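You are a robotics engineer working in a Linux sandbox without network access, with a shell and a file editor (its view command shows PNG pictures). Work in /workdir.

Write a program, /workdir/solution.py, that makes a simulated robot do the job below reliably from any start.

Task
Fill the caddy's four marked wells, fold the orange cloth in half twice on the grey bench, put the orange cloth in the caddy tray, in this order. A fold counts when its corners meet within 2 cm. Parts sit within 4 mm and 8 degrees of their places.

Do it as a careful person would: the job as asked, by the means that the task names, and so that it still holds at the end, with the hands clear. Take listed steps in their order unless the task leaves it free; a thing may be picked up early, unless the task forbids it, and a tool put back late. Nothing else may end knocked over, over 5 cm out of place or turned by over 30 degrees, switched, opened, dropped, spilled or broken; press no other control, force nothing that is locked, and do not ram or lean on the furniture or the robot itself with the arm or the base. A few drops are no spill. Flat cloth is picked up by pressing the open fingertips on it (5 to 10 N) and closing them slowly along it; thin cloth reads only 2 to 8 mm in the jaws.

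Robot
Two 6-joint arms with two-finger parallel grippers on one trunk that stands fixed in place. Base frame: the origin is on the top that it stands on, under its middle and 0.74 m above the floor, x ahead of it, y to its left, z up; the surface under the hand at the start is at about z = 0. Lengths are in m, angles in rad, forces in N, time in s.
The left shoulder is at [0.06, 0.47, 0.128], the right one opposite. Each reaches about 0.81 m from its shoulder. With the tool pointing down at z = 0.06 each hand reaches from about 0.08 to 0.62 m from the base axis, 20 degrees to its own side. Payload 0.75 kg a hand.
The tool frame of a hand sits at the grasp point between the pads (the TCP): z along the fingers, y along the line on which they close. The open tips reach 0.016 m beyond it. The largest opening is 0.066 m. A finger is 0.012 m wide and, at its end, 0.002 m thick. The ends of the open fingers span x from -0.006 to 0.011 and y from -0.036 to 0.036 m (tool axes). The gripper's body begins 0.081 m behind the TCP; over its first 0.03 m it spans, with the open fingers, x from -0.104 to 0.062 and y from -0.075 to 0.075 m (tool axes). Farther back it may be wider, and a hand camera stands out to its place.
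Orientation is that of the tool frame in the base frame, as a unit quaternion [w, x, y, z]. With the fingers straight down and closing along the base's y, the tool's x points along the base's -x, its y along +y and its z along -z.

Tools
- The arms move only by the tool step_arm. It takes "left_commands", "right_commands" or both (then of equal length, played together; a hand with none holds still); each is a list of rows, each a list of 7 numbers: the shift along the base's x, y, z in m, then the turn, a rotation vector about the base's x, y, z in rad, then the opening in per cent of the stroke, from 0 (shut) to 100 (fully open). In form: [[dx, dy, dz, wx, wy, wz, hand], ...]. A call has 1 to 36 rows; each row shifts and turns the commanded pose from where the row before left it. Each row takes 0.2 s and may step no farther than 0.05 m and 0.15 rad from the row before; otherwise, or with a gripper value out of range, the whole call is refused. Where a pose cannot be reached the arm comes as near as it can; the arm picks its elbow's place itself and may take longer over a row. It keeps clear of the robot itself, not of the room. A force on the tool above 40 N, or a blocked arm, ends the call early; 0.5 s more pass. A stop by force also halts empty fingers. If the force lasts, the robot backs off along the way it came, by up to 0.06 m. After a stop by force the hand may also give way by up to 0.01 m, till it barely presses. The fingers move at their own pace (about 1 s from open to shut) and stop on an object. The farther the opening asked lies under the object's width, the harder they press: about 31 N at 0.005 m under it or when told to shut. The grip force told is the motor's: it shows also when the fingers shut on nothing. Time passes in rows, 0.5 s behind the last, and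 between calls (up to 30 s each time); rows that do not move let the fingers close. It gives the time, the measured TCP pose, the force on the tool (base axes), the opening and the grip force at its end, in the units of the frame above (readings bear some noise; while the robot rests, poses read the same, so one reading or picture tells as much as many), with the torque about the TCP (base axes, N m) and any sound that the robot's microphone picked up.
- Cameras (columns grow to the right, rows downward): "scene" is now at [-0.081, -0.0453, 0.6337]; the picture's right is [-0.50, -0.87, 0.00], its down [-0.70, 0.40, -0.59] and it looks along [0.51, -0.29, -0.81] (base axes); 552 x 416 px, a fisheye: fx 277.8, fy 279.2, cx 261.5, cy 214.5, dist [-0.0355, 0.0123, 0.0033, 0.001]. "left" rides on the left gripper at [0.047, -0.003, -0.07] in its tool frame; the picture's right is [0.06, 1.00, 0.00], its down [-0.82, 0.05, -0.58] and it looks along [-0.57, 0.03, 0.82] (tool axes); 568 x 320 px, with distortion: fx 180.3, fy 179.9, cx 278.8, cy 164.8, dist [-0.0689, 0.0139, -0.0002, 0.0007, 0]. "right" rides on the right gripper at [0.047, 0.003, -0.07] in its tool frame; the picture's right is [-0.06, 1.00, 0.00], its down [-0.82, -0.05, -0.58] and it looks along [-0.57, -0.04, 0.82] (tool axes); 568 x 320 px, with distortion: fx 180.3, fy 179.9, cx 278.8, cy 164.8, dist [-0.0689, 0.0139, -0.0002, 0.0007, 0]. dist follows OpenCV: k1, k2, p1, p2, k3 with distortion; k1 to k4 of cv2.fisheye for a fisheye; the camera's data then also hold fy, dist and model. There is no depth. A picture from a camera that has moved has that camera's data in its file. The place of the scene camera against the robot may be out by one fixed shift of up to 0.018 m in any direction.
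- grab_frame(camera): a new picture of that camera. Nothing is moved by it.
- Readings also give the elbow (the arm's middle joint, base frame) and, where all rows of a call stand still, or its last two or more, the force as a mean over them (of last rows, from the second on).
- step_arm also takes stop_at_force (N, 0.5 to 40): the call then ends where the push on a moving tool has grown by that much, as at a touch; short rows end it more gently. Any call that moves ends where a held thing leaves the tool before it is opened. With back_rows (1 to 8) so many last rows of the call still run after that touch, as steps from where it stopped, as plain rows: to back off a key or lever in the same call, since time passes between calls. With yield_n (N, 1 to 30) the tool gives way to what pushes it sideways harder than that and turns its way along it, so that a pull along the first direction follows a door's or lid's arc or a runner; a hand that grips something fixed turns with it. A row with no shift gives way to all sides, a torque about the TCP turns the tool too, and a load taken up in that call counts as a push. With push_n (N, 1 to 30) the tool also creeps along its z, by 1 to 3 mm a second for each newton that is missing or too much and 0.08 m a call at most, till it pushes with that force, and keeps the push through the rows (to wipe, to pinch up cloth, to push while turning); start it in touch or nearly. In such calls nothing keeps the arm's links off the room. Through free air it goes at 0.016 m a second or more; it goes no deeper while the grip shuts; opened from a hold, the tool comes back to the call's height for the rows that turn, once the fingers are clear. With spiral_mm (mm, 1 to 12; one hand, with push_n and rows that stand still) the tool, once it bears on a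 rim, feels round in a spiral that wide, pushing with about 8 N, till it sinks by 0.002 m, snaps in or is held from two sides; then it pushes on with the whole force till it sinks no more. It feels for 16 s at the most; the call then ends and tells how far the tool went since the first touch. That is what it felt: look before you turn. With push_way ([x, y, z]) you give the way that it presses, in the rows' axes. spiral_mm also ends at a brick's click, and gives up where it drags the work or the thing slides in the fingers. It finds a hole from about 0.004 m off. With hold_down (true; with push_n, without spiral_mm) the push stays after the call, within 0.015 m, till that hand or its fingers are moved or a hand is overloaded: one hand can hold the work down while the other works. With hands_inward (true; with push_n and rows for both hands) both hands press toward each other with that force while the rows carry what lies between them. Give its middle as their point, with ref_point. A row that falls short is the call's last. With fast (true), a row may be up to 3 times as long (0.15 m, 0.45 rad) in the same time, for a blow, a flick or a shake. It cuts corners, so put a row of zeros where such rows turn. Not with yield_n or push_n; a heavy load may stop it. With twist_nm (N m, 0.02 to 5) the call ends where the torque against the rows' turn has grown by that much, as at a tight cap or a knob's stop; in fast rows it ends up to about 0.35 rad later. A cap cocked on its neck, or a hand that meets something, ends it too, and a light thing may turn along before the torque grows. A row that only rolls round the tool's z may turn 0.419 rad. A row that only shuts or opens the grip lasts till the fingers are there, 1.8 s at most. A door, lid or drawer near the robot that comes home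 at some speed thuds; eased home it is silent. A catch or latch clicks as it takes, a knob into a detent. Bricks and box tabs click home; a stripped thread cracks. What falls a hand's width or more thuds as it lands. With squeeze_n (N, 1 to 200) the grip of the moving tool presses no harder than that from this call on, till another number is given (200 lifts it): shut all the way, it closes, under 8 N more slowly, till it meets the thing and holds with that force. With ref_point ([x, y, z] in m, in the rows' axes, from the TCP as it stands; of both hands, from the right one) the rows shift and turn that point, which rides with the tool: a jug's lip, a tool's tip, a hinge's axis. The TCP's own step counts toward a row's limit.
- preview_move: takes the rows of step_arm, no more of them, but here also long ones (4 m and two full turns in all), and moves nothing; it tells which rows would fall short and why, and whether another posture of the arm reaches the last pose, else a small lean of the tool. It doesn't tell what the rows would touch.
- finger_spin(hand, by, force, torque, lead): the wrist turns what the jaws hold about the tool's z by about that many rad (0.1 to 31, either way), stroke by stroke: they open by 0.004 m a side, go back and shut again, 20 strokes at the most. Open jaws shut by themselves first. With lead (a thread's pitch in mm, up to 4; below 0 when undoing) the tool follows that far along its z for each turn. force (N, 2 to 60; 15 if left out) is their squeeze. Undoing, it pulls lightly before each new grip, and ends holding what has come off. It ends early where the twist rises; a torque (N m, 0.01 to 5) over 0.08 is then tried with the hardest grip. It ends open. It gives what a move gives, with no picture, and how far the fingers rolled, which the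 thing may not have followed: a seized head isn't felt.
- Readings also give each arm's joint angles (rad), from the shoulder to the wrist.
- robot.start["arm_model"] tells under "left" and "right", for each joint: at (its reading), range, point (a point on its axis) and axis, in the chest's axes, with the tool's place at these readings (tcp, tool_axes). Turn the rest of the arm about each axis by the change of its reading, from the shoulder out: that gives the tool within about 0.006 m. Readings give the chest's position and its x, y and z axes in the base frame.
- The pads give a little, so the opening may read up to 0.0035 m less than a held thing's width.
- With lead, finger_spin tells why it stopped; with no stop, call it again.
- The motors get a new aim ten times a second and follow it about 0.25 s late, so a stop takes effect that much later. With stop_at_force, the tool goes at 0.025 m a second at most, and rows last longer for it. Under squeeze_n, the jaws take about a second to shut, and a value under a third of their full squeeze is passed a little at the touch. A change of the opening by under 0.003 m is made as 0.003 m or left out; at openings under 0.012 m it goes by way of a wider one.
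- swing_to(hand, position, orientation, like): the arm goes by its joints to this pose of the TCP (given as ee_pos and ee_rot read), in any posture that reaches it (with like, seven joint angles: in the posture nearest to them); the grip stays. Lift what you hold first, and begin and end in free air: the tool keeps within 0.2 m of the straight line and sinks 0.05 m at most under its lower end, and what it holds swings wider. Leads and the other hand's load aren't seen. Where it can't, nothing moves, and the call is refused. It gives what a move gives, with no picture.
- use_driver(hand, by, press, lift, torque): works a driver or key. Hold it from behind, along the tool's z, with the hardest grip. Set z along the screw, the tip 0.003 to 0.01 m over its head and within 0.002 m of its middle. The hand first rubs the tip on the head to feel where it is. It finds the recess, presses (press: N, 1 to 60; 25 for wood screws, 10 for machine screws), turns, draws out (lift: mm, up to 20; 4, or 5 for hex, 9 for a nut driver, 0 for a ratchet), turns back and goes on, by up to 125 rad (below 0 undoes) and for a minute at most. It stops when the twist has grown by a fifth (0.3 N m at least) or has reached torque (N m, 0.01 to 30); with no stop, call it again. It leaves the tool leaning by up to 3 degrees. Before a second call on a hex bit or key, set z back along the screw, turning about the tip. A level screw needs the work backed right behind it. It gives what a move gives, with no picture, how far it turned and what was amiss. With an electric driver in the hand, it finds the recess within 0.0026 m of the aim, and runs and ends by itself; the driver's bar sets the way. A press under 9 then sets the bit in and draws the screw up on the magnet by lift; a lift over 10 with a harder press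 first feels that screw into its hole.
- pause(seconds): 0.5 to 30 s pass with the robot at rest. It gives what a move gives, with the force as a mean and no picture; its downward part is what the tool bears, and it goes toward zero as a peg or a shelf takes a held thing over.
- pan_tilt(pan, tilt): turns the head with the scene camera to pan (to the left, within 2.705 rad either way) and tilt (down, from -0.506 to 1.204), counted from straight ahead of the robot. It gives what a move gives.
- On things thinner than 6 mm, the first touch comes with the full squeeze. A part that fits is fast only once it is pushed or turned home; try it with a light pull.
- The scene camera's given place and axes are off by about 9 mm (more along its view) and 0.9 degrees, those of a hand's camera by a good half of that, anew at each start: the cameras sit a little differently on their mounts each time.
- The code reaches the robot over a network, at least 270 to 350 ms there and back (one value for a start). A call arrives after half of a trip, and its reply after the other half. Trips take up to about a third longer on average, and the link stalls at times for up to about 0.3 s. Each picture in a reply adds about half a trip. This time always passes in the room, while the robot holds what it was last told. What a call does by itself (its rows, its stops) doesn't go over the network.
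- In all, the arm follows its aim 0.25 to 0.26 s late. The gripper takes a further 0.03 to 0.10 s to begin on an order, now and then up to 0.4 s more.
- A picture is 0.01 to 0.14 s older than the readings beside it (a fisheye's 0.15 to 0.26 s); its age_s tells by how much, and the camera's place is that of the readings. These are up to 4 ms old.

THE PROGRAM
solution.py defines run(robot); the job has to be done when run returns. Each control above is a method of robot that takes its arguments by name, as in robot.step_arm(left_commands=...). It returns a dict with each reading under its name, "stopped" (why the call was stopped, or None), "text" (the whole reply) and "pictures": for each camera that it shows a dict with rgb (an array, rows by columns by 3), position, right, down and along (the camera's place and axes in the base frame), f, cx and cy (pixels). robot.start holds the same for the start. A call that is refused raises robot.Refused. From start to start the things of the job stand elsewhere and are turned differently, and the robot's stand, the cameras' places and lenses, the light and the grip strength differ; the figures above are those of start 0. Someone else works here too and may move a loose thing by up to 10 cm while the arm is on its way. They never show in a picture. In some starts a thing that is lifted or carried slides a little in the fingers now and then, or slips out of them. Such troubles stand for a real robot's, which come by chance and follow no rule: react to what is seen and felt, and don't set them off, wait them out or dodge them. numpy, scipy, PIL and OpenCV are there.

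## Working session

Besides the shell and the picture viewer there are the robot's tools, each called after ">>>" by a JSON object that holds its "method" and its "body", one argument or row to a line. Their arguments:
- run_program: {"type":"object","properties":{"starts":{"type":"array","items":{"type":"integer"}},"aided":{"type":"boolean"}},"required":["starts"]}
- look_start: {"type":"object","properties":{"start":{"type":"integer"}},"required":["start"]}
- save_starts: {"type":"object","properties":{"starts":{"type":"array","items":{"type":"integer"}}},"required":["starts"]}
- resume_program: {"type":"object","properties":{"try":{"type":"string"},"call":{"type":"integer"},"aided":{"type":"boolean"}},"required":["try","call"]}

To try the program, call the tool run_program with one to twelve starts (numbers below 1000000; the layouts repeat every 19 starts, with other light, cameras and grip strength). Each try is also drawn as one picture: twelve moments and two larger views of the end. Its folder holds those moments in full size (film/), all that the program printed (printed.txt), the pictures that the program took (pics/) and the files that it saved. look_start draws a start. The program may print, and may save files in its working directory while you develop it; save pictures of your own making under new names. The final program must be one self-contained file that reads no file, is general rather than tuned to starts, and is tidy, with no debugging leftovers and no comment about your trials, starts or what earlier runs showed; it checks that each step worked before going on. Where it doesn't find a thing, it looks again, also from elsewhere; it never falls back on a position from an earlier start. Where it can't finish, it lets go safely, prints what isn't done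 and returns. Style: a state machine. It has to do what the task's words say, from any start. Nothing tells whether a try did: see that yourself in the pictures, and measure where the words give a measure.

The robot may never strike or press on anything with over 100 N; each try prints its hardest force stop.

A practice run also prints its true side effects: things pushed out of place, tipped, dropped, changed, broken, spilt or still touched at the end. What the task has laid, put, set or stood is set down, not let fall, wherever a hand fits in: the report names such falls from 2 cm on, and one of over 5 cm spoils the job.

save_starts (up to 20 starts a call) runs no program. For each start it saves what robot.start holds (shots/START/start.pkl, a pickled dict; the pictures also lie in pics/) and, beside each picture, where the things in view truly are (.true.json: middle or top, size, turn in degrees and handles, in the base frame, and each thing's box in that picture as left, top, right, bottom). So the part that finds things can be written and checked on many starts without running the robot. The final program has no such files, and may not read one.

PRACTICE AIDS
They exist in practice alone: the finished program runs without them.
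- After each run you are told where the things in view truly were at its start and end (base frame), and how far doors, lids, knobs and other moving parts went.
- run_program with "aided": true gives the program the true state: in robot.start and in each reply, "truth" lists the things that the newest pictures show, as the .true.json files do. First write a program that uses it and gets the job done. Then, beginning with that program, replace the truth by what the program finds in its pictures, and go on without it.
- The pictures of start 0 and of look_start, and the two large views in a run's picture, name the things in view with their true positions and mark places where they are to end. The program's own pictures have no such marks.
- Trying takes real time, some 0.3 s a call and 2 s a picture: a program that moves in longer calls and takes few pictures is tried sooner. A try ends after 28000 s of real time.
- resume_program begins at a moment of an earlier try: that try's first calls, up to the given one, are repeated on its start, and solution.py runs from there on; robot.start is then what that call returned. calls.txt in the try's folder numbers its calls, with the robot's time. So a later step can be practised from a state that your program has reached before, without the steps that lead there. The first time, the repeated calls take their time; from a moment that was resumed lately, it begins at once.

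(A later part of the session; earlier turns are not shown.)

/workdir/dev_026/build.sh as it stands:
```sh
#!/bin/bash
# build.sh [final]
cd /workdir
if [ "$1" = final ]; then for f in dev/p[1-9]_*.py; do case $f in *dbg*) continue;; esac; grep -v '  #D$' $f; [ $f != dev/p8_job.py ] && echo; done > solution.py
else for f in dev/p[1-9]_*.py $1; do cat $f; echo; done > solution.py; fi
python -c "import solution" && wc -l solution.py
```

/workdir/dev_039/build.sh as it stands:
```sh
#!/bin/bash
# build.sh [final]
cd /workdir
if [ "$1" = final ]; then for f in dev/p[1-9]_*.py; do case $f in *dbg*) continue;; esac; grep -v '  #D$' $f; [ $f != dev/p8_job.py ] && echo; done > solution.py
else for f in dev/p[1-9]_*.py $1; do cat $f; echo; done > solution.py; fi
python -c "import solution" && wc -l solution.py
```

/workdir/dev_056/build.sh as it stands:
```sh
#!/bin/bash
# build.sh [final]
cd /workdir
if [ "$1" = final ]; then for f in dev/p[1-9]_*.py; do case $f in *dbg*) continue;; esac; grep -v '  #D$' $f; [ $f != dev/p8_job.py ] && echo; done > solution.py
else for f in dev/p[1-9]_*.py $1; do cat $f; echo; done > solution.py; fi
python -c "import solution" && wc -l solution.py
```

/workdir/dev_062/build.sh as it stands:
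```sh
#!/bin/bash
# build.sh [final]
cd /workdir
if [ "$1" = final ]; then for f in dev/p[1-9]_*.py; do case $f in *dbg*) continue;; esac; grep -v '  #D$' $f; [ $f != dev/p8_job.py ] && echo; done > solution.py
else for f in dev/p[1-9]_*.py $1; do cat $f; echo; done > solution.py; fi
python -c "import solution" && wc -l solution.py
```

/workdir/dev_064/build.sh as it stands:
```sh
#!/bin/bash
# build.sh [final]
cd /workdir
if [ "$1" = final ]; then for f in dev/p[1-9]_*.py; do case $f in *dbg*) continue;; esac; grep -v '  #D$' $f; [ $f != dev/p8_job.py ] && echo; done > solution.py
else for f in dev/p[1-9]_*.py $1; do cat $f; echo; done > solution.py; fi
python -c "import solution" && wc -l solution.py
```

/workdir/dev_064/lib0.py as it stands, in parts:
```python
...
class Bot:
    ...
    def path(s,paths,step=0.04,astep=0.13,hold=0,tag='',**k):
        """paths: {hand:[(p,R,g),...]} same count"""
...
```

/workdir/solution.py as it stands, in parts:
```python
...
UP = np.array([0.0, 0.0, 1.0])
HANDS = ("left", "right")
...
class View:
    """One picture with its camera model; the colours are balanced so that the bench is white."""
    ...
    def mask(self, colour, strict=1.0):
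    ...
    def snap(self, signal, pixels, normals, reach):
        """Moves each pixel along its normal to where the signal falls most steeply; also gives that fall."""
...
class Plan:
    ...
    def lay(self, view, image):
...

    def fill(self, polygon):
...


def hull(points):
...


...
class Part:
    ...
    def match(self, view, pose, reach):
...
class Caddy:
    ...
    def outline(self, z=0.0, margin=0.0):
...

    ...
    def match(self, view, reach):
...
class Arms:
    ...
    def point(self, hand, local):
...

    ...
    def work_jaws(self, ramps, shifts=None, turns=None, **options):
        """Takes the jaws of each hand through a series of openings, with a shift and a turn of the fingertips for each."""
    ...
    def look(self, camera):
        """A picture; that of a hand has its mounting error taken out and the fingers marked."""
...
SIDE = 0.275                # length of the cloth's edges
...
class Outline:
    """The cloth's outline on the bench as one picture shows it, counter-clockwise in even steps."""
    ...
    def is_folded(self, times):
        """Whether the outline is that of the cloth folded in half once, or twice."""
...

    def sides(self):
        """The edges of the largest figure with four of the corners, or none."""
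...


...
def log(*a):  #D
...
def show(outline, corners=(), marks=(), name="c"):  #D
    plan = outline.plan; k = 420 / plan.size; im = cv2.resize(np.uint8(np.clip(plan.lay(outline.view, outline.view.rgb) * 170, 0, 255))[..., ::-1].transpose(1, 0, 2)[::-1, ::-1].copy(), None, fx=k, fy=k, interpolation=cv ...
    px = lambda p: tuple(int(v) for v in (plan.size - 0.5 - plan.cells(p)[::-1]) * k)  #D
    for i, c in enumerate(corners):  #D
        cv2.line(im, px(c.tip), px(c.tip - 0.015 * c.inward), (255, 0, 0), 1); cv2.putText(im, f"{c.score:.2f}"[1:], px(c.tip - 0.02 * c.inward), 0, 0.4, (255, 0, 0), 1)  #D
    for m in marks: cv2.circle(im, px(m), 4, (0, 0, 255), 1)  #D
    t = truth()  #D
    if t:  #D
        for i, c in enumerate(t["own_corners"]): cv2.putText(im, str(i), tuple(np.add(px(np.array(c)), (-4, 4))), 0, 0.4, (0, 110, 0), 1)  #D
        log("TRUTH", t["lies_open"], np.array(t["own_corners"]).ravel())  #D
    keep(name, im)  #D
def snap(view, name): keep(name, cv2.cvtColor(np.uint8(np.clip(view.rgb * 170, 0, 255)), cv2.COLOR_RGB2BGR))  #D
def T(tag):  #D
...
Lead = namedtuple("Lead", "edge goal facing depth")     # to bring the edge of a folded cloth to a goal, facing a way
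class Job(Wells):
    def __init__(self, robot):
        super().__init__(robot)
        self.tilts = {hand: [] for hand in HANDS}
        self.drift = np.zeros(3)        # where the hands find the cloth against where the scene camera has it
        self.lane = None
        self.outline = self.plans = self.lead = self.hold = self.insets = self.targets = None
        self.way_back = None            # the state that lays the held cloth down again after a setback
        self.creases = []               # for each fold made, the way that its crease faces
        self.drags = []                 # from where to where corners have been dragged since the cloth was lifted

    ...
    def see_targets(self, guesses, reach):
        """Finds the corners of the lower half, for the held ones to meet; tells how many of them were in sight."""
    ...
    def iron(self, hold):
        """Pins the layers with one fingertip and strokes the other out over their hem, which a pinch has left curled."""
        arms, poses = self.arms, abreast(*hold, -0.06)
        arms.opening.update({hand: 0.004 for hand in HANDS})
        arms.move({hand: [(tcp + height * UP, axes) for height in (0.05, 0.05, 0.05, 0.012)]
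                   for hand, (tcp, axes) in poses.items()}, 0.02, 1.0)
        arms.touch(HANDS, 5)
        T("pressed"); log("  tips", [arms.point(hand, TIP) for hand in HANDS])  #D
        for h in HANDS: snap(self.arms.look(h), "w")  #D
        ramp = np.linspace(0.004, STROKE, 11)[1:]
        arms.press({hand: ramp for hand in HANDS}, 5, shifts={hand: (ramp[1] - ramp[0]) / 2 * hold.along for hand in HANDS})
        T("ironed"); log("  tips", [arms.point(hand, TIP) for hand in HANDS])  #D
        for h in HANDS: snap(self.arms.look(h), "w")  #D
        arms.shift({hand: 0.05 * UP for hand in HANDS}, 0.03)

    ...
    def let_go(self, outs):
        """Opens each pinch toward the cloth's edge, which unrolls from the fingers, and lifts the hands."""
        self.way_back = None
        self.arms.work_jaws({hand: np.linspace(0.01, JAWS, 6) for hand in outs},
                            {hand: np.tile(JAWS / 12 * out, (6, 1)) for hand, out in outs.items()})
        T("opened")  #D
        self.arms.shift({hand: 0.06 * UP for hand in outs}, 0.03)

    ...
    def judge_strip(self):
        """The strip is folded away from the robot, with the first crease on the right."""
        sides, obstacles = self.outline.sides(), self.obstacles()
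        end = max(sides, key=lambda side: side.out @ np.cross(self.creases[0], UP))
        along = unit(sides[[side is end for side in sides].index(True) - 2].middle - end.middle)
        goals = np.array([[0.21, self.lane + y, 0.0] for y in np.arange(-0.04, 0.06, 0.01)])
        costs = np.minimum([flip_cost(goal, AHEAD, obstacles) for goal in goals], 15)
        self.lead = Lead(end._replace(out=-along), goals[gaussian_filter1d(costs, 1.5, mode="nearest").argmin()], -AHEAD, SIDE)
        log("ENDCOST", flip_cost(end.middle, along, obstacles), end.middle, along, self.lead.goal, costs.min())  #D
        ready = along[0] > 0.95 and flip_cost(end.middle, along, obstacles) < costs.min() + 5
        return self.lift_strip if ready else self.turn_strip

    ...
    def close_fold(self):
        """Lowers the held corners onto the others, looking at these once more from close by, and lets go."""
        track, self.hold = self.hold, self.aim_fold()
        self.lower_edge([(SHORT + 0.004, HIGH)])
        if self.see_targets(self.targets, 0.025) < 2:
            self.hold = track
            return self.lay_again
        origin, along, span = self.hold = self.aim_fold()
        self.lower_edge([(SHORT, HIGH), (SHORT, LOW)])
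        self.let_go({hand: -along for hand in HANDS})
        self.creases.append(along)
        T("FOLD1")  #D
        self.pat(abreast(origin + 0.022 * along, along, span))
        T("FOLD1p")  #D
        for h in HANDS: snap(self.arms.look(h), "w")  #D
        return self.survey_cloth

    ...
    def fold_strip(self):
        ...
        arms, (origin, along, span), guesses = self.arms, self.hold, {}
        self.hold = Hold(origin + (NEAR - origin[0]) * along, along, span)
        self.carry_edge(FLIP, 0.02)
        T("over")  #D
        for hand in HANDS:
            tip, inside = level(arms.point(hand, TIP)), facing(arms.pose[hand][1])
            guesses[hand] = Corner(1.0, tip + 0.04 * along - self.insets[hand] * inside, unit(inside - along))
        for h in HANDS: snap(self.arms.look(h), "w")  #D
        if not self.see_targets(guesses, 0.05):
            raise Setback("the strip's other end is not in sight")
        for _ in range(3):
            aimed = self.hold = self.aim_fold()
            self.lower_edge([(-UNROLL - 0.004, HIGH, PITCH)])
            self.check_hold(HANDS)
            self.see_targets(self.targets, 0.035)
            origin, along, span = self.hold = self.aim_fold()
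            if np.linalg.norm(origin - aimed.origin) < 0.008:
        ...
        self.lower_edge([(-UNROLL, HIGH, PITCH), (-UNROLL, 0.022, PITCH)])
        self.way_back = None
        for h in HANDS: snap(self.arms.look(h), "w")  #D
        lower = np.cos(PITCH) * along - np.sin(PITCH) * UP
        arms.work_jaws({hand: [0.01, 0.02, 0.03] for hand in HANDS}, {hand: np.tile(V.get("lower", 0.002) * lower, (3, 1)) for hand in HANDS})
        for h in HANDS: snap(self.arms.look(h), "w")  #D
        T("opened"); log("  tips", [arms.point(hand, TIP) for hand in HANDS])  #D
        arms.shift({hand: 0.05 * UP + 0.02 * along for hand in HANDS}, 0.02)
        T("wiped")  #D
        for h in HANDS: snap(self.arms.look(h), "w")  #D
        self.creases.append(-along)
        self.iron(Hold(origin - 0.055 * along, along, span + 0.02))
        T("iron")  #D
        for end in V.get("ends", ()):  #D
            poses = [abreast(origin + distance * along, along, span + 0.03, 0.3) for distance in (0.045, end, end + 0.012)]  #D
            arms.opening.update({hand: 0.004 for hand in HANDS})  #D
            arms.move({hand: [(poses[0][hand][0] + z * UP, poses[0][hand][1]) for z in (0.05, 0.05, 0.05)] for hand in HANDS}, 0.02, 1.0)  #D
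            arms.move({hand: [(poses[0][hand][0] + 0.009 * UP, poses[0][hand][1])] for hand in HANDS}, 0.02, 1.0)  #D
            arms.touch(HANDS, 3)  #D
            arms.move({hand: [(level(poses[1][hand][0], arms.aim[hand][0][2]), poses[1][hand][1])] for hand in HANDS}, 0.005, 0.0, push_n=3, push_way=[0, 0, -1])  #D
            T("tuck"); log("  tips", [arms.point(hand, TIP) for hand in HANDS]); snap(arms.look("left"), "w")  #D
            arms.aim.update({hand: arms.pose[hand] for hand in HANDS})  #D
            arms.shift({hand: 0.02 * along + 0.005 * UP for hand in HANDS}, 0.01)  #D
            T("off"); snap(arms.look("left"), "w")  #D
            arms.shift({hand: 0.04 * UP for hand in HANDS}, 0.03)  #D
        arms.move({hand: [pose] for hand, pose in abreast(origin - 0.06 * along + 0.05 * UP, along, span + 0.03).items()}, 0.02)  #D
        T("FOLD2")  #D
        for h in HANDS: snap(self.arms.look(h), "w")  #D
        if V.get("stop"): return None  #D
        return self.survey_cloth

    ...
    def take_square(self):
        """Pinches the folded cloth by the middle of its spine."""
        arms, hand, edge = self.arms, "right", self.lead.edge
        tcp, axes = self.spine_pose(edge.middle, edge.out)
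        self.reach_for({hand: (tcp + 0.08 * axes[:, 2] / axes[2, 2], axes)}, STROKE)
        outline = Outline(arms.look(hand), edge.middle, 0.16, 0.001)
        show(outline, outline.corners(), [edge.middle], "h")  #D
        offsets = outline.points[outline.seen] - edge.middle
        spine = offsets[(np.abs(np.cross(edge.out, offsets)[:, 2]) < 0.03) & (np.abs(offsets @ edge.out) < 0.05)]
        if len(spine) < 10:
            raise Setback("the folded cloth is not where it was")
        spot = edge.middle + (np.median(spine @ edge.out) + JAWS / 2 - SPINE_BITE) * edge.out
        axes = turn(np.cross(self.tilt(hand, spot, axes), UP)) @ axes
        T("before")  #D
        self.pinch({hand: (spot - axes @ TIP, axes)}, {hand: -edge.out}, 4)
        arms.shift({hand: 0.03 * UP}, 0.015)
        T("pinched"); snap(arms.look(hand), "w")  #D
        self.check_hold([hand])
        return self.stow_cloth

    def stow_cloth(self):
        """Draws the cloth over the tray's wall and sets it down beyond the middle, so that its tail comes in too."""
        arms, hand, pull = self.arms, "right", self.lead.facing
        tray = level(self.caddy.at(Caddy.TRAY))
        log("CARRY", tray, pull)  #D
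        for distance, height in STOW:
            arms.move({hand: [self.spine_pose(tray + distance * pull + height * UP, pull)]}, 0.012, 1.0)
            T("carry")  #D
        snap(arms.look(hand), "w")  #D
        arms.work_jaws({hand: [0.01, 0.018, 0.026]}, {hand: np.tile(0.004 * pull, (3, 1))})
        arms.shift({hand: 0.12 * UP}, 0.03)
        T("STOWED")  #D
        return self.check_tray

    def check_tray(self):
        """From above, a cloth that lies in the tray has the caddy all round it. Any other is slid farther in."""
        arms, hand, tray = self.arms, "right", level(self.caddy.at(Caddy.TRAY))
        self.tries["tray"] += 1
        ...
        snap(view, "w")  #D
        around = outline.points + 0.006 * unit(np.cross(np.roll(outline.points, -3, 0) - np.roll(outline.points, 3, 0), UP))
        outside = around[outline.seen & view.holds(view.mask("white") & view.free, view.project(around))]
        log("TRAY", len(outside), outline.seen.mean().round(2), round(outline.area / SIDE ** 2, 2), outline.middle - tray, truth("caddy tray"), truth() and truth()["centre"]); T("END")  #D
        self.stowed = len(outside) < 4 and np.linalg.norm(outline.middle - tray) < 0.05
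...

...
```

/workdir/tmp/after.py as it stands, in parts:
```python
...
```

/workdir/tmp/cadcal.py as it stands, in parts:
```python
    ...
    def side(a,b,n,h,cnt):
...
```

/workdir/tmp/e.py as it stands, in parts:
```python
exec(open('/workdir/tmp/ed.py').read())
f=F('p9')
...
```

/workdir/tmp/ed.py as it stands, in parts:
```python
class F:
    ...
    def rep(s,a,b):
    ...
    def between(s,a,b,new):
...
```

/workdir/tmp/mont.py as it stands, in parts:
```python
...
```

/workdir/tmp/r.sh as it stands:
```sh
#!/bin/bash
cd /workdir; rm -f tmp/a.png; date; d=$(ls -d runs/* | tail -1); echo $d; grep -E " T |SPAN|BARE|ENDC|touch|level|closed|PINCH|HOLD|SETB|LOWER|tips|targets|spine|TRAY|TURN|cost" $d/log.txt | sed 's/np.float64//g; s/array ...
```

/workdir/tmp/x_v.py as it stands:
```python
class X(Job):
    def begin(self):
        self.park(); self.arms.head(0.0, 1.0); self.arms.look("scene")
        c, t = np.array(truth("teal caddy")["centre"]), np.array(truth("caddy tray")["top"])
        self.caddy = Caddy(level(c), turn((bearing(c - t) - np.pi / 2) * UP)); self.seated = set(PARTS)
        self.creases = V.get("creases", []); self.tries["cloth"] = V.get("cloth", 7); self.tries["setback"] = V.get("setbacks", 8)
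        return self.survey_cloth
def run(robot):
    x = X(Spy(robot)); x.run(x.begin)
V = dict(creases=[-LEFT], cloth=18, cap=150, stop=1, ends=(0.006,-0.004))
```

```bash
cd /workdir; for s in 0 2 6 9 13; do echo "-- $s"; grep -E "CARRY|TRAY|T (STOWED|END|pinched|carry)|  spine|HOLD right" runs/064_start$s/log.txt | tac | awk '{print} /T pinched/{exit}' | tac | sed 's/np.float64//g; s/array//g' | sed -E "s/\{'name.*'top': (\[[^]]*\]).*\}/\1/" | cut -c1-150 | head -16; done; python tmp/after.py 064 "T STOWED" 2 w 4 0.6 0 2 6 9 13
```

```text
-- 0
#242 T pinched 0.23 0.039 [266  12   1] [255   1   1] [266  -1  16] [252 -14  14] meet [15, 18, 19, 19, 20, 32]
#243 HOLD right 0.004 7.4 (2, ([-72,  69,   4]))
#243 CARRY [ 0.3912 -0.2831  0.    ] [ 0.194 -0.981 -0.   ]
#243   spine 0.1 0 0
#244 T carry 0.2 0.071 [296 -84   6] [285 -93   1] [ 298 -103   15] [ 283 -116   17] meet [15, 19, 21, 21, 28, 36]
#244   spine 0.0 0 0
#245 T carry 0.22 0.069 [ 307 -162    6] [ 303 -162    1] [ 309 -186   30] [ 297 -195   33] meet [6, 15, 33, 38, 43, 46]
#245   spine 0.0 0 0
#246 T carry 0.23 0.052 [ 322 -234    9] [ 318 -230    5] [ 324 -262   15] [ 311 -273   16] meet [6, 17, 28, 34, 41, 44]
#246   spine 0.0 0 0
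#247 T carry 0.23 0.048 [ 322 -237    9] [ 317 -234    5] [ 326 -266   15] [ 313 -277   16] meet [7, 17, 29, 34, 41, 44]
#250 T STOWED 0.25 0.041 [ 322 -237    9] [ 317 -234    5] [ 325 -265   15] [ 313 -277   16] meet [7, 17, 28, 33, 41, 44]
#252 TRAY 10 1.0 0.28 [ 0.0141 -0.005   0.    ] [0.393, -0.285, 0.004] [0.396, -0.292, 0.01]
#252 T END 0.25 0.041 [ 322 -237    9] [ 317 -234    5] [ 325 -265   15] [ 313 -277   16] meet [7, 17, 28, 33, 41, 44]
#252   spine 0.0 0 0
#252   spine 0.0 0 0
-- 2
#252 T pinched 0.25 0.05 [248  95   1] [259  93   1] [248  92  19] [241  56  20] meet [11, 18, 21, 36, 43, 45]
#253 HOLD right 0.002 32.9 (3, ([-67,  56,   2]))
#253 CARRY [ 0.3134 -0.2195  0.    ] [ 0.0431 -0.9991  0.    ]
#253   spine 0.3 0 0
#254 T carry 0.26 0.074 [268  59   1] [274  47   1] [245  -7  17] [236 -36  26] meet [13, 31, 63]
#254   spine 0.2 0 0
#255 T carry 0.28 0.078 [295  -5   1] [297 -18   1] [249 -94  40] [ 241 -117   47] meet [13, 25]
#255   spine 0.1 0 0
#256 T carry 0.29 0.065 [313 -85   2] [305 -94  17] [ 255 -175   20] [ 248 -206   31] meet [19, 33]
#256   spine 0.2 9 0
#257 T carry 0.29 0.05 [313 -85   3] [306 -95  18] [ 254 -177   20] [ 248 -208   30] meet [19, 33]
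#260 T STOWED 0.3 0.052 [313 -85   3] [306 -95  18] [ 254 -177   20] [ 248 -208   30] meet [19, 33]
#262 TRAY 40 0.81 0.31 [-0.0062  0.0315  0.    ] [0.321, -0.214, 0.004] [0.309, -0.2, 0.013]
#262 T END 0.3 0.052 [313 -85   3] [306 -95  18] [ 254 -177   20] [ 248 -208   30] meet [19, 33]
#262   spine 0.2 9 0
#262   spine 0.2 9 0
-- 6
#267 T pinched 0.22 0.042 [225  93   8] [226  87   1] [232  87  17] [228  91  22] meet [7, 9, 12, 14, 17, 21]
#268 HOLD right 0.0038 7.8 (2, ([-79,  78,   4]))
#268 CARRY [ 0.3243 -0.2033  0.    ] [ 0.0594 -0.9982  0.    ]
#268   spine 0.3 0 0
#269 T carry 0.21 0.071 [240   3   6] [241  -4   1] [246  -5  15] [242   2  20] meet [8, 9, 13, 14, 14, 19]
#269   spine 0.2 0 0
#270 T carry 0.21 0.075 [251 -80   4] [253 -88   1] [254 -83  35] [251 -75  22] meet [8, 15, 18, 24, 31, 34]
#270   spine 0.1 0 0
#271 T carry 0.22 0.055 [ 258 -149   10] [ 261 -150    5] [ 258 -162   18] [ 259 -156   25] meet [5, 9, 15, 16, 17, 20]
#271   spine 0.2 9 0
#272 T carry 0.23 0.046 [ 259 -151   10] [ 262 -152    5] [ 259 -165   17] [ 259 -159   25] meet [5, 10, 15, 17, 17, 21]
#275 T STOWED 0.25 0.037 [ 259 -151   10] [ 262 -152    5] [ 259 -165   19] [ 260 -159   25] meet [5, 8, 16, 17, 19, 21]
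#277 TRAY 1 0.93 0.27 [ 0.016  -0.0187  0.    ] [0.323, -0.204, 0.004] [0.325, -0.215, 0.01]
#277 T END 0.25 0.037 [ 259 -151   10] [ 262 -152    5] [ 259 -165   19] [ 260 -159   25] meet [5, 8, 16, 17, 19, 21]
-- 9
#246 T pinched 0.21 0.044 [220 123   6] [230 119   1] [224  92  16] [214 111  11] meet [11, 14, 20, 22, 31, 32]
#247 HOLD right 0.008 12.2 (2, ([-63,  67,  -4]))
#247 CARRY [ 0.2991 -0.1843  0.    ] [ 0.0461 -0.9989  0.    ]
#247   spine 0.3 0 0
#248 T carry 0.2 0.064 [245  45   5] [254  39   1] [242  11  15] [237  32   9] meet [11, 15, 20, 22, 33, 35]
#248   spine 0.2 0 0
#249 T carry 0.21 0.071 [257 -31   6] [266 -36   1] [252 -73  37] [246 -52  14] meet [11, 25, 28, 31, 52, 53]
#249   spine 0.2 0 0
#250 T carry 0.22 0.053 [ 260 -104   10] [ 271 -102    5] [ 253 -154   21] [ 250 -128   14] meet [12, 26, 27, 34, 51, 57]
#250   spine 0.2 9 0
#251 T carry 0.22 0.044 [ 260 -106   10] [ 271 -105    5] [ 252 -158   22] [ 249 -132   14] meet [12, 27, 28, 35, 53, 58]
#254 T STOWED 0.24 0.037 [ 260 -106   10] [ 271 -105    5] [ 252 -158   22] [ 249 -132   14] meet [12, 27, 28, 35, 53, 58]
#256 TRAY 7 0.81 0.27 [ 0.0253 -0.0021  0.    ] [0.299, -0.188, 0.004] [0.311, -0.188, 0.011]
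#256 T END 0.24 0.037 [ 260 -106   10] [ 271 -105    5] [ 252 -158   22] [ 249 -132   14] meet [12, 27, 28, 35, 53, 58]
#256   spine 0.2 9 0
#256   spine 0.3 9 0
-- 13
#275 T pinched 0.23 0.036 [168  98   1] [163  77   1] [178  81  13] [164  82   6] meet [7, 15, 17, 19, 21, 23]
#276 HOLD right 0.0027 22.8 (2, ([-71,  77,  -1]))
#276 CARRY [ 0.2953 -0.2065  0.    ] [ 0.2004 -0.9797  0.    ]
#276   spine 0.2 0 0
#277 T carry 0.22 0.067 [199   9   1] [192 -11   1] [208 -12  11] [194  -7   4] meet [5, 16, 17, 18, 21, 24]
#277   spine 0.1 0 0
#278 T carry 0.21 0.065 [220 -85   5] [215 -85   1] [ 226 -101   31] [215 -96  23] meet [6, 14, 21, 24, 31, 35]
#278   spine 0.1 0 0
#279 T carry 0.22 0.047 [ 233 -152    7] [ 228 -150    5] [ 240 -177   16] [ 228 -170    9] meet [5, 15, 18, 20, 27, 31]
#279   spine 0.1 9 0
#280 T carry 0.22 0.042 [ 232 -153    7] [ 228 -151    5] [ 240 -178   16] [ 227 -172   10] meet [4, 15, 19, 21, 27, 31]
#283 T STOWED 0.25 0.04 [ 232 -153    7] [ 228 -151    5] [ 239 -178   15] [ 228 -171    9] meet [4, 14, 18, 20, 27, 30]
#285 TRAY 0 1.0 0.26 [ 0.0033 -0.0025  0.    ] [0.296, -0.205, 0.004] [0.307, -0.211, 0.01]
#285 T END 0.25 0.04 [ 232 -153    7] [ 228 -151    5] [ 239 -178   15] [ 228 -171    9] meet [4, 14, 18, 20, 27, 30]
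```

View /workdir/tmp/a.png

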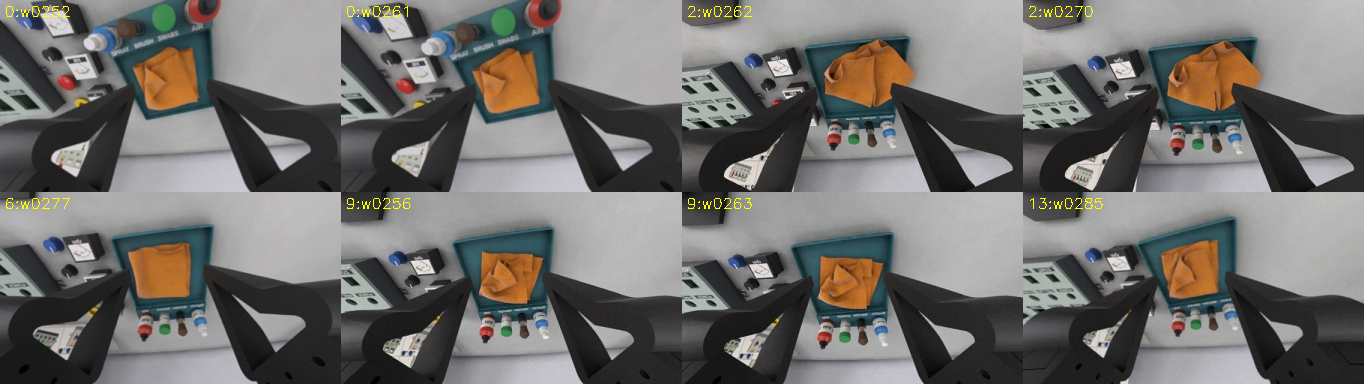

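```bash
cd /workdir; sed -n 100,231p dev/p1_base.py; grep -n "class Caddy" -A32 dev/p2_vision.py
```

```text
# hue range in degrees, least saturation, range of brightness (the bench has 1)
COLOURS = {
    "teal": (178, 201, 0.25, 0.0, 1.2),
    "blue": (203, 222, 0.30, 0.3, 1.6),
    "green": (115, 155, 0.30, 0.25, 1.4),
    "red": (-10, 13, 0.35, 0.3, 1.5),
    "brown": (12, 40, 0.22, 0.15, 0.66),
    "orange": (16, 38, 0.30, 0.15, 2.0),
}


class View:
    """One picture with its camera model; the colours are balanced so that the bench is white."""

    def __init__(self, shot):
        self.origin = np.array(shot["position"], float)
        self.axes = np.array([shot["right"], shot["down"], shot["along"]], float)
        self.focal = np.array([shot["f"], shot["fy"]])
        self.centre = np.array([shot["cx"], shot["cy"]])
        self.dist = np.array(shot["dist"], float)
        self.fisheye = shot["model"] == "fisheye"
        rgb = np.asarray(shot["rgb"], np.float32)
        self.height, self.width = rgb.shape[:2]
        some = rgb[::3, ::3].reshape(-1, 3)
        top = some.max(1)
        grey = some[(top > 90) & (top < 250) & (some.min(1) > 0.68 * top)]
        self.rgb = rgb / (np.median(grey, 0) if len(grey) > 50 else np.float32(170))
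        self.hue, self.sat, self.val = cv2.split(
            cv2.cvtColor(cv2.GaussianBlur(self.rgb, (0, 0), 0.8), cv2.COLOR_RGB2HSV))
        self.free = np.ones((self.height, self.width), bool)        # pixels that nothing known covers

    def mask(self, colour, strict=1.0):
        if colour == "white":
            return (self.sat < 0.2) & (self.val > 0.55)
        if colour == "black":
            return (self.sat < 0.3) & (self.val < 0.5)
        low, high, sat, dark, bright = COLOURS[colour]
        tinted = ((self.hue - low) % 360 < high - low) & (self.sat > strict * sat)
        return tinted & (self.val > dark) & (self.val < bright)

    def project(self, points):
        local = (np.asarray(points) - self.origin) @ self.axes.T
        xy = local[..., :2] / np.maximum(local[..., 2:], 1e-3)
        r2 = (xy ** 2).sum(-1, keepdims=True)
        k = self.dist
        if self.fisheye:
            r = np.sqrt(r2) + 1e-9
            t = np.arctan(r)
            xy = xy * t * np.polyval([*k[::-1], 1.0], t * t) / r
        else:
            r2 = np.minimum(r2, 6.0)
            skew = 2 * xy * (xy @ k[[3, 2]])[..., None] + r2 * k[[3, 2]]
            xy = xy * (1 + r2 * (k[0] + r2 * (k[1] + r2 * k[4]))) + skew
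        return xy * self.focal + self.centre

    def rays(self, pixels):
        pixels = np.asarray(pixels, float).reshape(-1, 1, 2)
        matrix = np.diag([*self.focal, 1.0])
        matrix[:2, 2] = self.centre
        undo = cv2.fisheye.undistortPoints if self.fisheye else cv2.undistortPoints
        xy = undo(pixels, matrix, self.dist).reshape(-1, 2)
        return unit(np.c_[xy, np.ones(len(xy))] @ self.axes)

    def on_plane(self, pixels, z=0.0):
        rays = self.rays(pixels)
        return self.origin + rays * ((z - self.origin[2]) / np.minimum(rays[:, 2:], -0.05))

    def inside(self, pixels, margin=2):
        return ((pixels >= margin) & (pixels < np.array([self.width, self.height]) - 1 - margin)).all(-1)

    def sample(self, image, pixels):
        """Values of an image at a two-dimensional array of pixel positions; 0 beyond the picture."""
        pixels = np.asarray(pixels, np.float32)
        return cv2.remap(image.astype(np.float32), pixels[..., 0], pixels[..., 1], cv2.INTER_LINEAR)

    def holds(self, mask, pixels):
        return self.sample(mask, pixels[None])[0] > 0.5

    def snap(self, signal, pixels, normals, reach):
        """Moves each pixel along its normal to where the signal falls most steeply; also gives that fall."""
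        steps = np.arange(-reach - 1.0, reach + 1.25, 0.5)
        along = normals[:, ::-1] * [1, -1]
        lines = pixels[:, None] + steps[:, None] * normals[:, None]
        profile = sum(self.sample(signal, lines + side * along[:, None]) for side in (-1, 0, 1)) / 3
        fall = profile[:, :-3] - profile[:, 3:]
        fall = np.linalg.norm(fall, axis=-1) if fall.ndim == 3 else fall
        middle = steps[:-3] + 0.75
        best = (fall * (1 - 0.4 * (middle / reach) ** 2))[:, 1:-1].argmax(1) + 1
        before, peak, after = (fall[np.arange(len(best)), best + i] for i in (-1, 0, 1))
        shift = np.clip(0.5 * (after - before) / np.maximum(2 * peak - before - after, 1e-6), -1, 1)
        return pixels + (middle[best] + 0.5 * shift)[:, None] * normals, peak

    def normals(self, points, tangents, away):
        """Picture normals of edges through points, on the side to which away points."""
        pixels = self.project(points)
        normals = unit(self.project(points + 1e-3 * tangents) - pixels)[:, ::-1] * [1, -1]
        side = ((self.project(points + 1e-3 * away) - pixels) * normals).sum(1, keepdims=True)
        return pixels, normals * np.where(side < 0, -1, 1)


class Plan:
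    """A square grid over a level plane, onto which pictures are laid out as seen from above."""

    def __init__(self, middle, half, cell, z=0.0):
        self.cell, self.size = cell, 2 * int(half / cell) + 1
        self.corner = np.array(middle[:2]) - cell * (self.size // 2)
        grid = np.stack(np.meshgrid(*[np.arange(self.size)] * 2), -1)
        self.points = np.dstack([self.place(grid), np.full(grid.shape[:2], z)])

    def place(self, cells):
        return self.corner + np.asarray(cells) * self.cell

    def cells(self, points):
        return (np.asarray(points)[..., :2] - self.corner) / self.cell

    def lay(self, view, image):
        return view.sample(image, view.project(self.points))

    def fill(self, polygon):
        image = np.zeros((self.size, self.size), np.uint8)
        return cv2.fillPoly(image, [np.int32(np.round(16 * self.cells(polygon)))], 1, shift=4)


def hull(points):
    return cv2.convexHull(np.float32(points)[:, :2].copy())[:, 0].astype(float)


def ring(count, start=0.0, end=2 * np.pi):
    angles = start + (np.arange(count) + 0.5) * (end - start) / count
    return np.c_[np.cos(angles), np.sin(angles), np.zeros(count)]

229:class Caddy:
230-    """The caddy's pose. Its x runs along the wells, its y from the tray to the wells; the origin is on the bench."""
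231-
232-    HALF_X, HALF_Y, BLOCK_Y, TOP, WALL, FLOOR = 0.1, 0.1225, 0.0675, 0.028, 0.021, 0.004
233-    WELLS = np.array([[x, 0.0984, 0.028] for x in (-0.0742, -0.0252, 0.0209, 0.0731)])
234-    RADII = (0.0179, 0.0124, 0.0150, 0.0194)
235-    TRAY = np.array([0.0, -0.0275, 0.004])
236-
237-    def __init__(self, origin, axes):
238-        self.origin, self.axes, self.yaw = origin, axes, bearing(axes[:, 0])
239-
240-    def at(self, local):
241-        return self.origin + np.asarray(local) @ self.axes.T
242-
243-    def local(self, points):
244-        return (points - self.origin) @ self.axes
245-
246-    def seat(self, part):
247-        """The pose of a part that stands in its well."""
248-        return Pose(self.at(level(self.WELLS[part.well], self.FLOOR)), self.axes[:, 2])
249-
250-    def mouth(self, view, part):
251-        """The pixels that show the inside of a part's well."""
252-        pixels = view.project(self.at(self.WELLS[part.well] + (self.RADII[part.well] + 0.003) * ring(16)))
253-        cover = np.zeros((view.height, view.width), np.uint8)
254-        return cv2.fillConvexPoly(cover, np.int32(hull(pixels.clip(-2000, 2000))), 1) > 0
255-
256-    def outline(self, z=0.0, margin=0.0):
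257-        return self.at([[x * (self.HALF_X + margin), y * (self.HALF_Y + margin), z]
258-                        for x, y in ((-1, -1), (1, -1), (1, 1), (-1, 1))])
259-
260-    @classmethod
261-    def search(cls, view, middle, yaws, spread, laden=False):
```

```bash
cd /workdir; cat > tmp/e1.py <<'E'
exec(open('/workdir/tmp/ed.py').read())
f=F('p9')
f.between('''        around = outline.points + 0.006''','''        log("TRAY"''','''        plan = outline.plan
        teal = plan.lay(view, view.mask("teal")) * plan.fill(self.caddy.outline(margin=0.04)) > 0.5
        rim = np.float32(hull(plan.points[teal] if teal.sum() > 2000 else self.caddy.outline()))
        outside = outline.points[[cv2.pointPolygonTest(rim, point[:2], True) < -0.002 for point in outline.points]]
''')
f.between('''        sides, obstacles = self.outline.sides()''','''        goals = np.array([[0.21''','''        end = max(self.outline.sides(), key=lambda side: side.out @ np.cross(self.creases[0], UP))
        along, obstacles = -end.out, self.obstacles()
''')
f.rep('Lead(end._replace(out=-along), goals','Lead(end, goals')
f.rep('''        for h in HANDS: snap(self.arms.look(h), "w")  #D
        if not self.see_targets(guesses, 0.05)''','''        if not self.see_targets(guesses, 0.05)''')
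f.rep('''        self.way_back = None
        for h in HANDS: snap(self.arms.look(h), "w")  #D
''','''        self.way_back = None
''')
f.rep('''        for h in HANDS: snap(self.arms.look(h), "w")  #D
        T("opened")''','''        T("opened")''')
f.rep('''        T("wiped")  #D
        for h in HANDS: snap(self.arms.look(h), "w")  #D
''','''        T("wiped")  #D
''')
f.rep('''        T("FOLD2")  #D
        for h in HANDS: snap(self.arms.look(h), "w")  #D
''','''        T("FOLD2"); snap(arms.look("left"), "w")  #D
''')
f.rep('''        T("FOLD1p")  #D
        for h in HANDS: snap(self.arms.look(h), "w")  #D
''','''        T("FOLD1p")  #D
''')
f.rep('''        snap(arms.look(hand), "w")  #D
        arms.work_jaws({hand: [0.01, 0.018''','''        arms.work_jaws({hand: [0.01, 0.018''')
E
python tmp/e1.py; echo 'V = dict(cap=2100)' > tmp/x_v.py; dev/build.sh tmp/x_v.py; python - <<'E'
import cv2,numpy as np
rim=np.float32([[0,0],[1,0],[1,1],[0,1]]); print(cv2.pointPolygonTest(rim,np.array([0.5,1.2,0.])[:2],True), cv2.pointPolygonTest(rim*0.1,np.array([0.05,0.103,0.])[:2],True))
E
python -m pyflakes solution.py 2>/dev/null | head
```

```text
2124 solution.py
-0.20000004768371582 -0.00299999862909317
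```

```bash
cd /workdir; ls runs/064_start0/pics | tail -8; cat runs/064_start0/pics/$(ls runs/064_start0/pics | grep json | grep -v true | tail -1); grep -l "def load" tmp/*.py dev/*.py
```

```text
285_right.json
285_right.png
289_right.json
289_right.png
298_right.json
298_right.png
302_scene.json
302_scene.png
{"position": [-0.0736, -0.0002, 0.6289], "right": [-0.0015, -1.0, 0.0], "down": [-0.8413, 0.0013, -0.5406], "along": [0.5406, -0.0008, -0.8413], "f": 277.8, "cx": 261.5, "cy": 214.5, "fy": 279.2, "dist": [-0.0355, 0.0123, 0.0033, 0.001], "model": "fisheye", "age_s": 0.23}tmp/ds.py
dev/p8_job.py
```

```bash
cd /workdir; cat > tmp/t_sides.py <<'E'
import sys,json,glob,re; sys.path.insert(0,'/workdir')
from solution import *
from PIL import Image
def load(f):
    d=json.load(open(f[:-4]+'.json')); d['rgb']=np.array(Image.open(f).convert('RGB')); return View(d)
for d in sorted(glob.glob('runs/064_start*')):
    for l in open(d+'/log.txt'):
        m=re.match(r'#(\d+) AREA (\S+) ([12])',l)
        if m:
            f=sorted(glob.glob(d+'/pics/*_scene.png'),key=lambda f:abs(int(f.split('/')[-1][:3])-int(m[1])))[0]
            o=Outline(load(f),np.array([0.36,0.12,0]),0.36,0.002)
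            print(d[-7:],m[1],m[2],m[3],round(o.area/SIDE**2,2),[round(1000*s.span) for s in o.sides()[:2]],o.is_folded(int(m[3])),end=' | ')
    print()
E
python tmp/t_sides.py 2>&1 | cut -c1-330
```

```text
_start0 179 0.5 1 0.86 [273, 274] False | _start0 188 0.48 1 0.86 [273, 274] False | _start0 226 0.25 2 0.48 [133, 292] False | _start0 235 0.25 2 0.48 [133, 292] False | 
_start1 199 0.55 1 0.84 [250, 291] False | _start1 208 0.53 1 0.84 [250, 291] False | _start1 225 0.53 1 0.55 [294, 148] True | _start1 242 0.53 1 0.53 [143, 298] True | _start1 259 0.53 1 0.53 [144, 305] True | _start1 276 0.53 1 0.53 [145, 300] True | _start1 293 0.52 1 0.53 [146, 296] True | _start1 310 0.51 1 0.53 [145, 296]


start13 215 0.49 1 0.52 [219, 275] False | start13 224 0.48 1 0.52 [219, 275] False | start13 259 0.26 2 0.48 [137, 286] False | start13 268 0.26 2 0.48 [137, 286] False | 
_start2 191 0.51 1 0.59 [281, 236] False | _start2 201 0.5 1 0.59 [281, 236] False | _start2 237 0.27 2 0.5 [140, 299] False | _start2 246 0.27 2 0.5 [140, 299] False | 
_start3 315 0.49 1 1.0 [279, 283] False | _start3 324 0.49 1 1.0 [279, 283] False | 
_start4 225 0.5 1 0.97 [281, 284] False | _start4 234 0.51 1 0.97 [281, 284] False | _start4 253 0.48 1 0.49 [289, 143] True | 

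_start6 206 0.49 1 0.7 [253, 269] False | _start6 215 0.47 1 0.7 [253, 269] False | _start6 251 0.24 2 0.47 [136, 286] False | _start6 260 0.24 2 0.47 [136, 286] False | 
_start8 202 0.47 1 0.87 [274, 276] False | _start8 211 0.47 1 0.87 [274, 276] False | _start8 249 0.27 2 0.47 [141, 294] False | _start8 258 0.27 2 0.47 [141, 294] False | 
_start9 184 0.55 1 0.5 [200, 272] False | _start9 193 0.53 1 0.5 [200, 272] False | _start9 229 0.25 2 0.53 [151, 293] False | _start9 238 0.25 2 0.53 [151, 293] False | 
```

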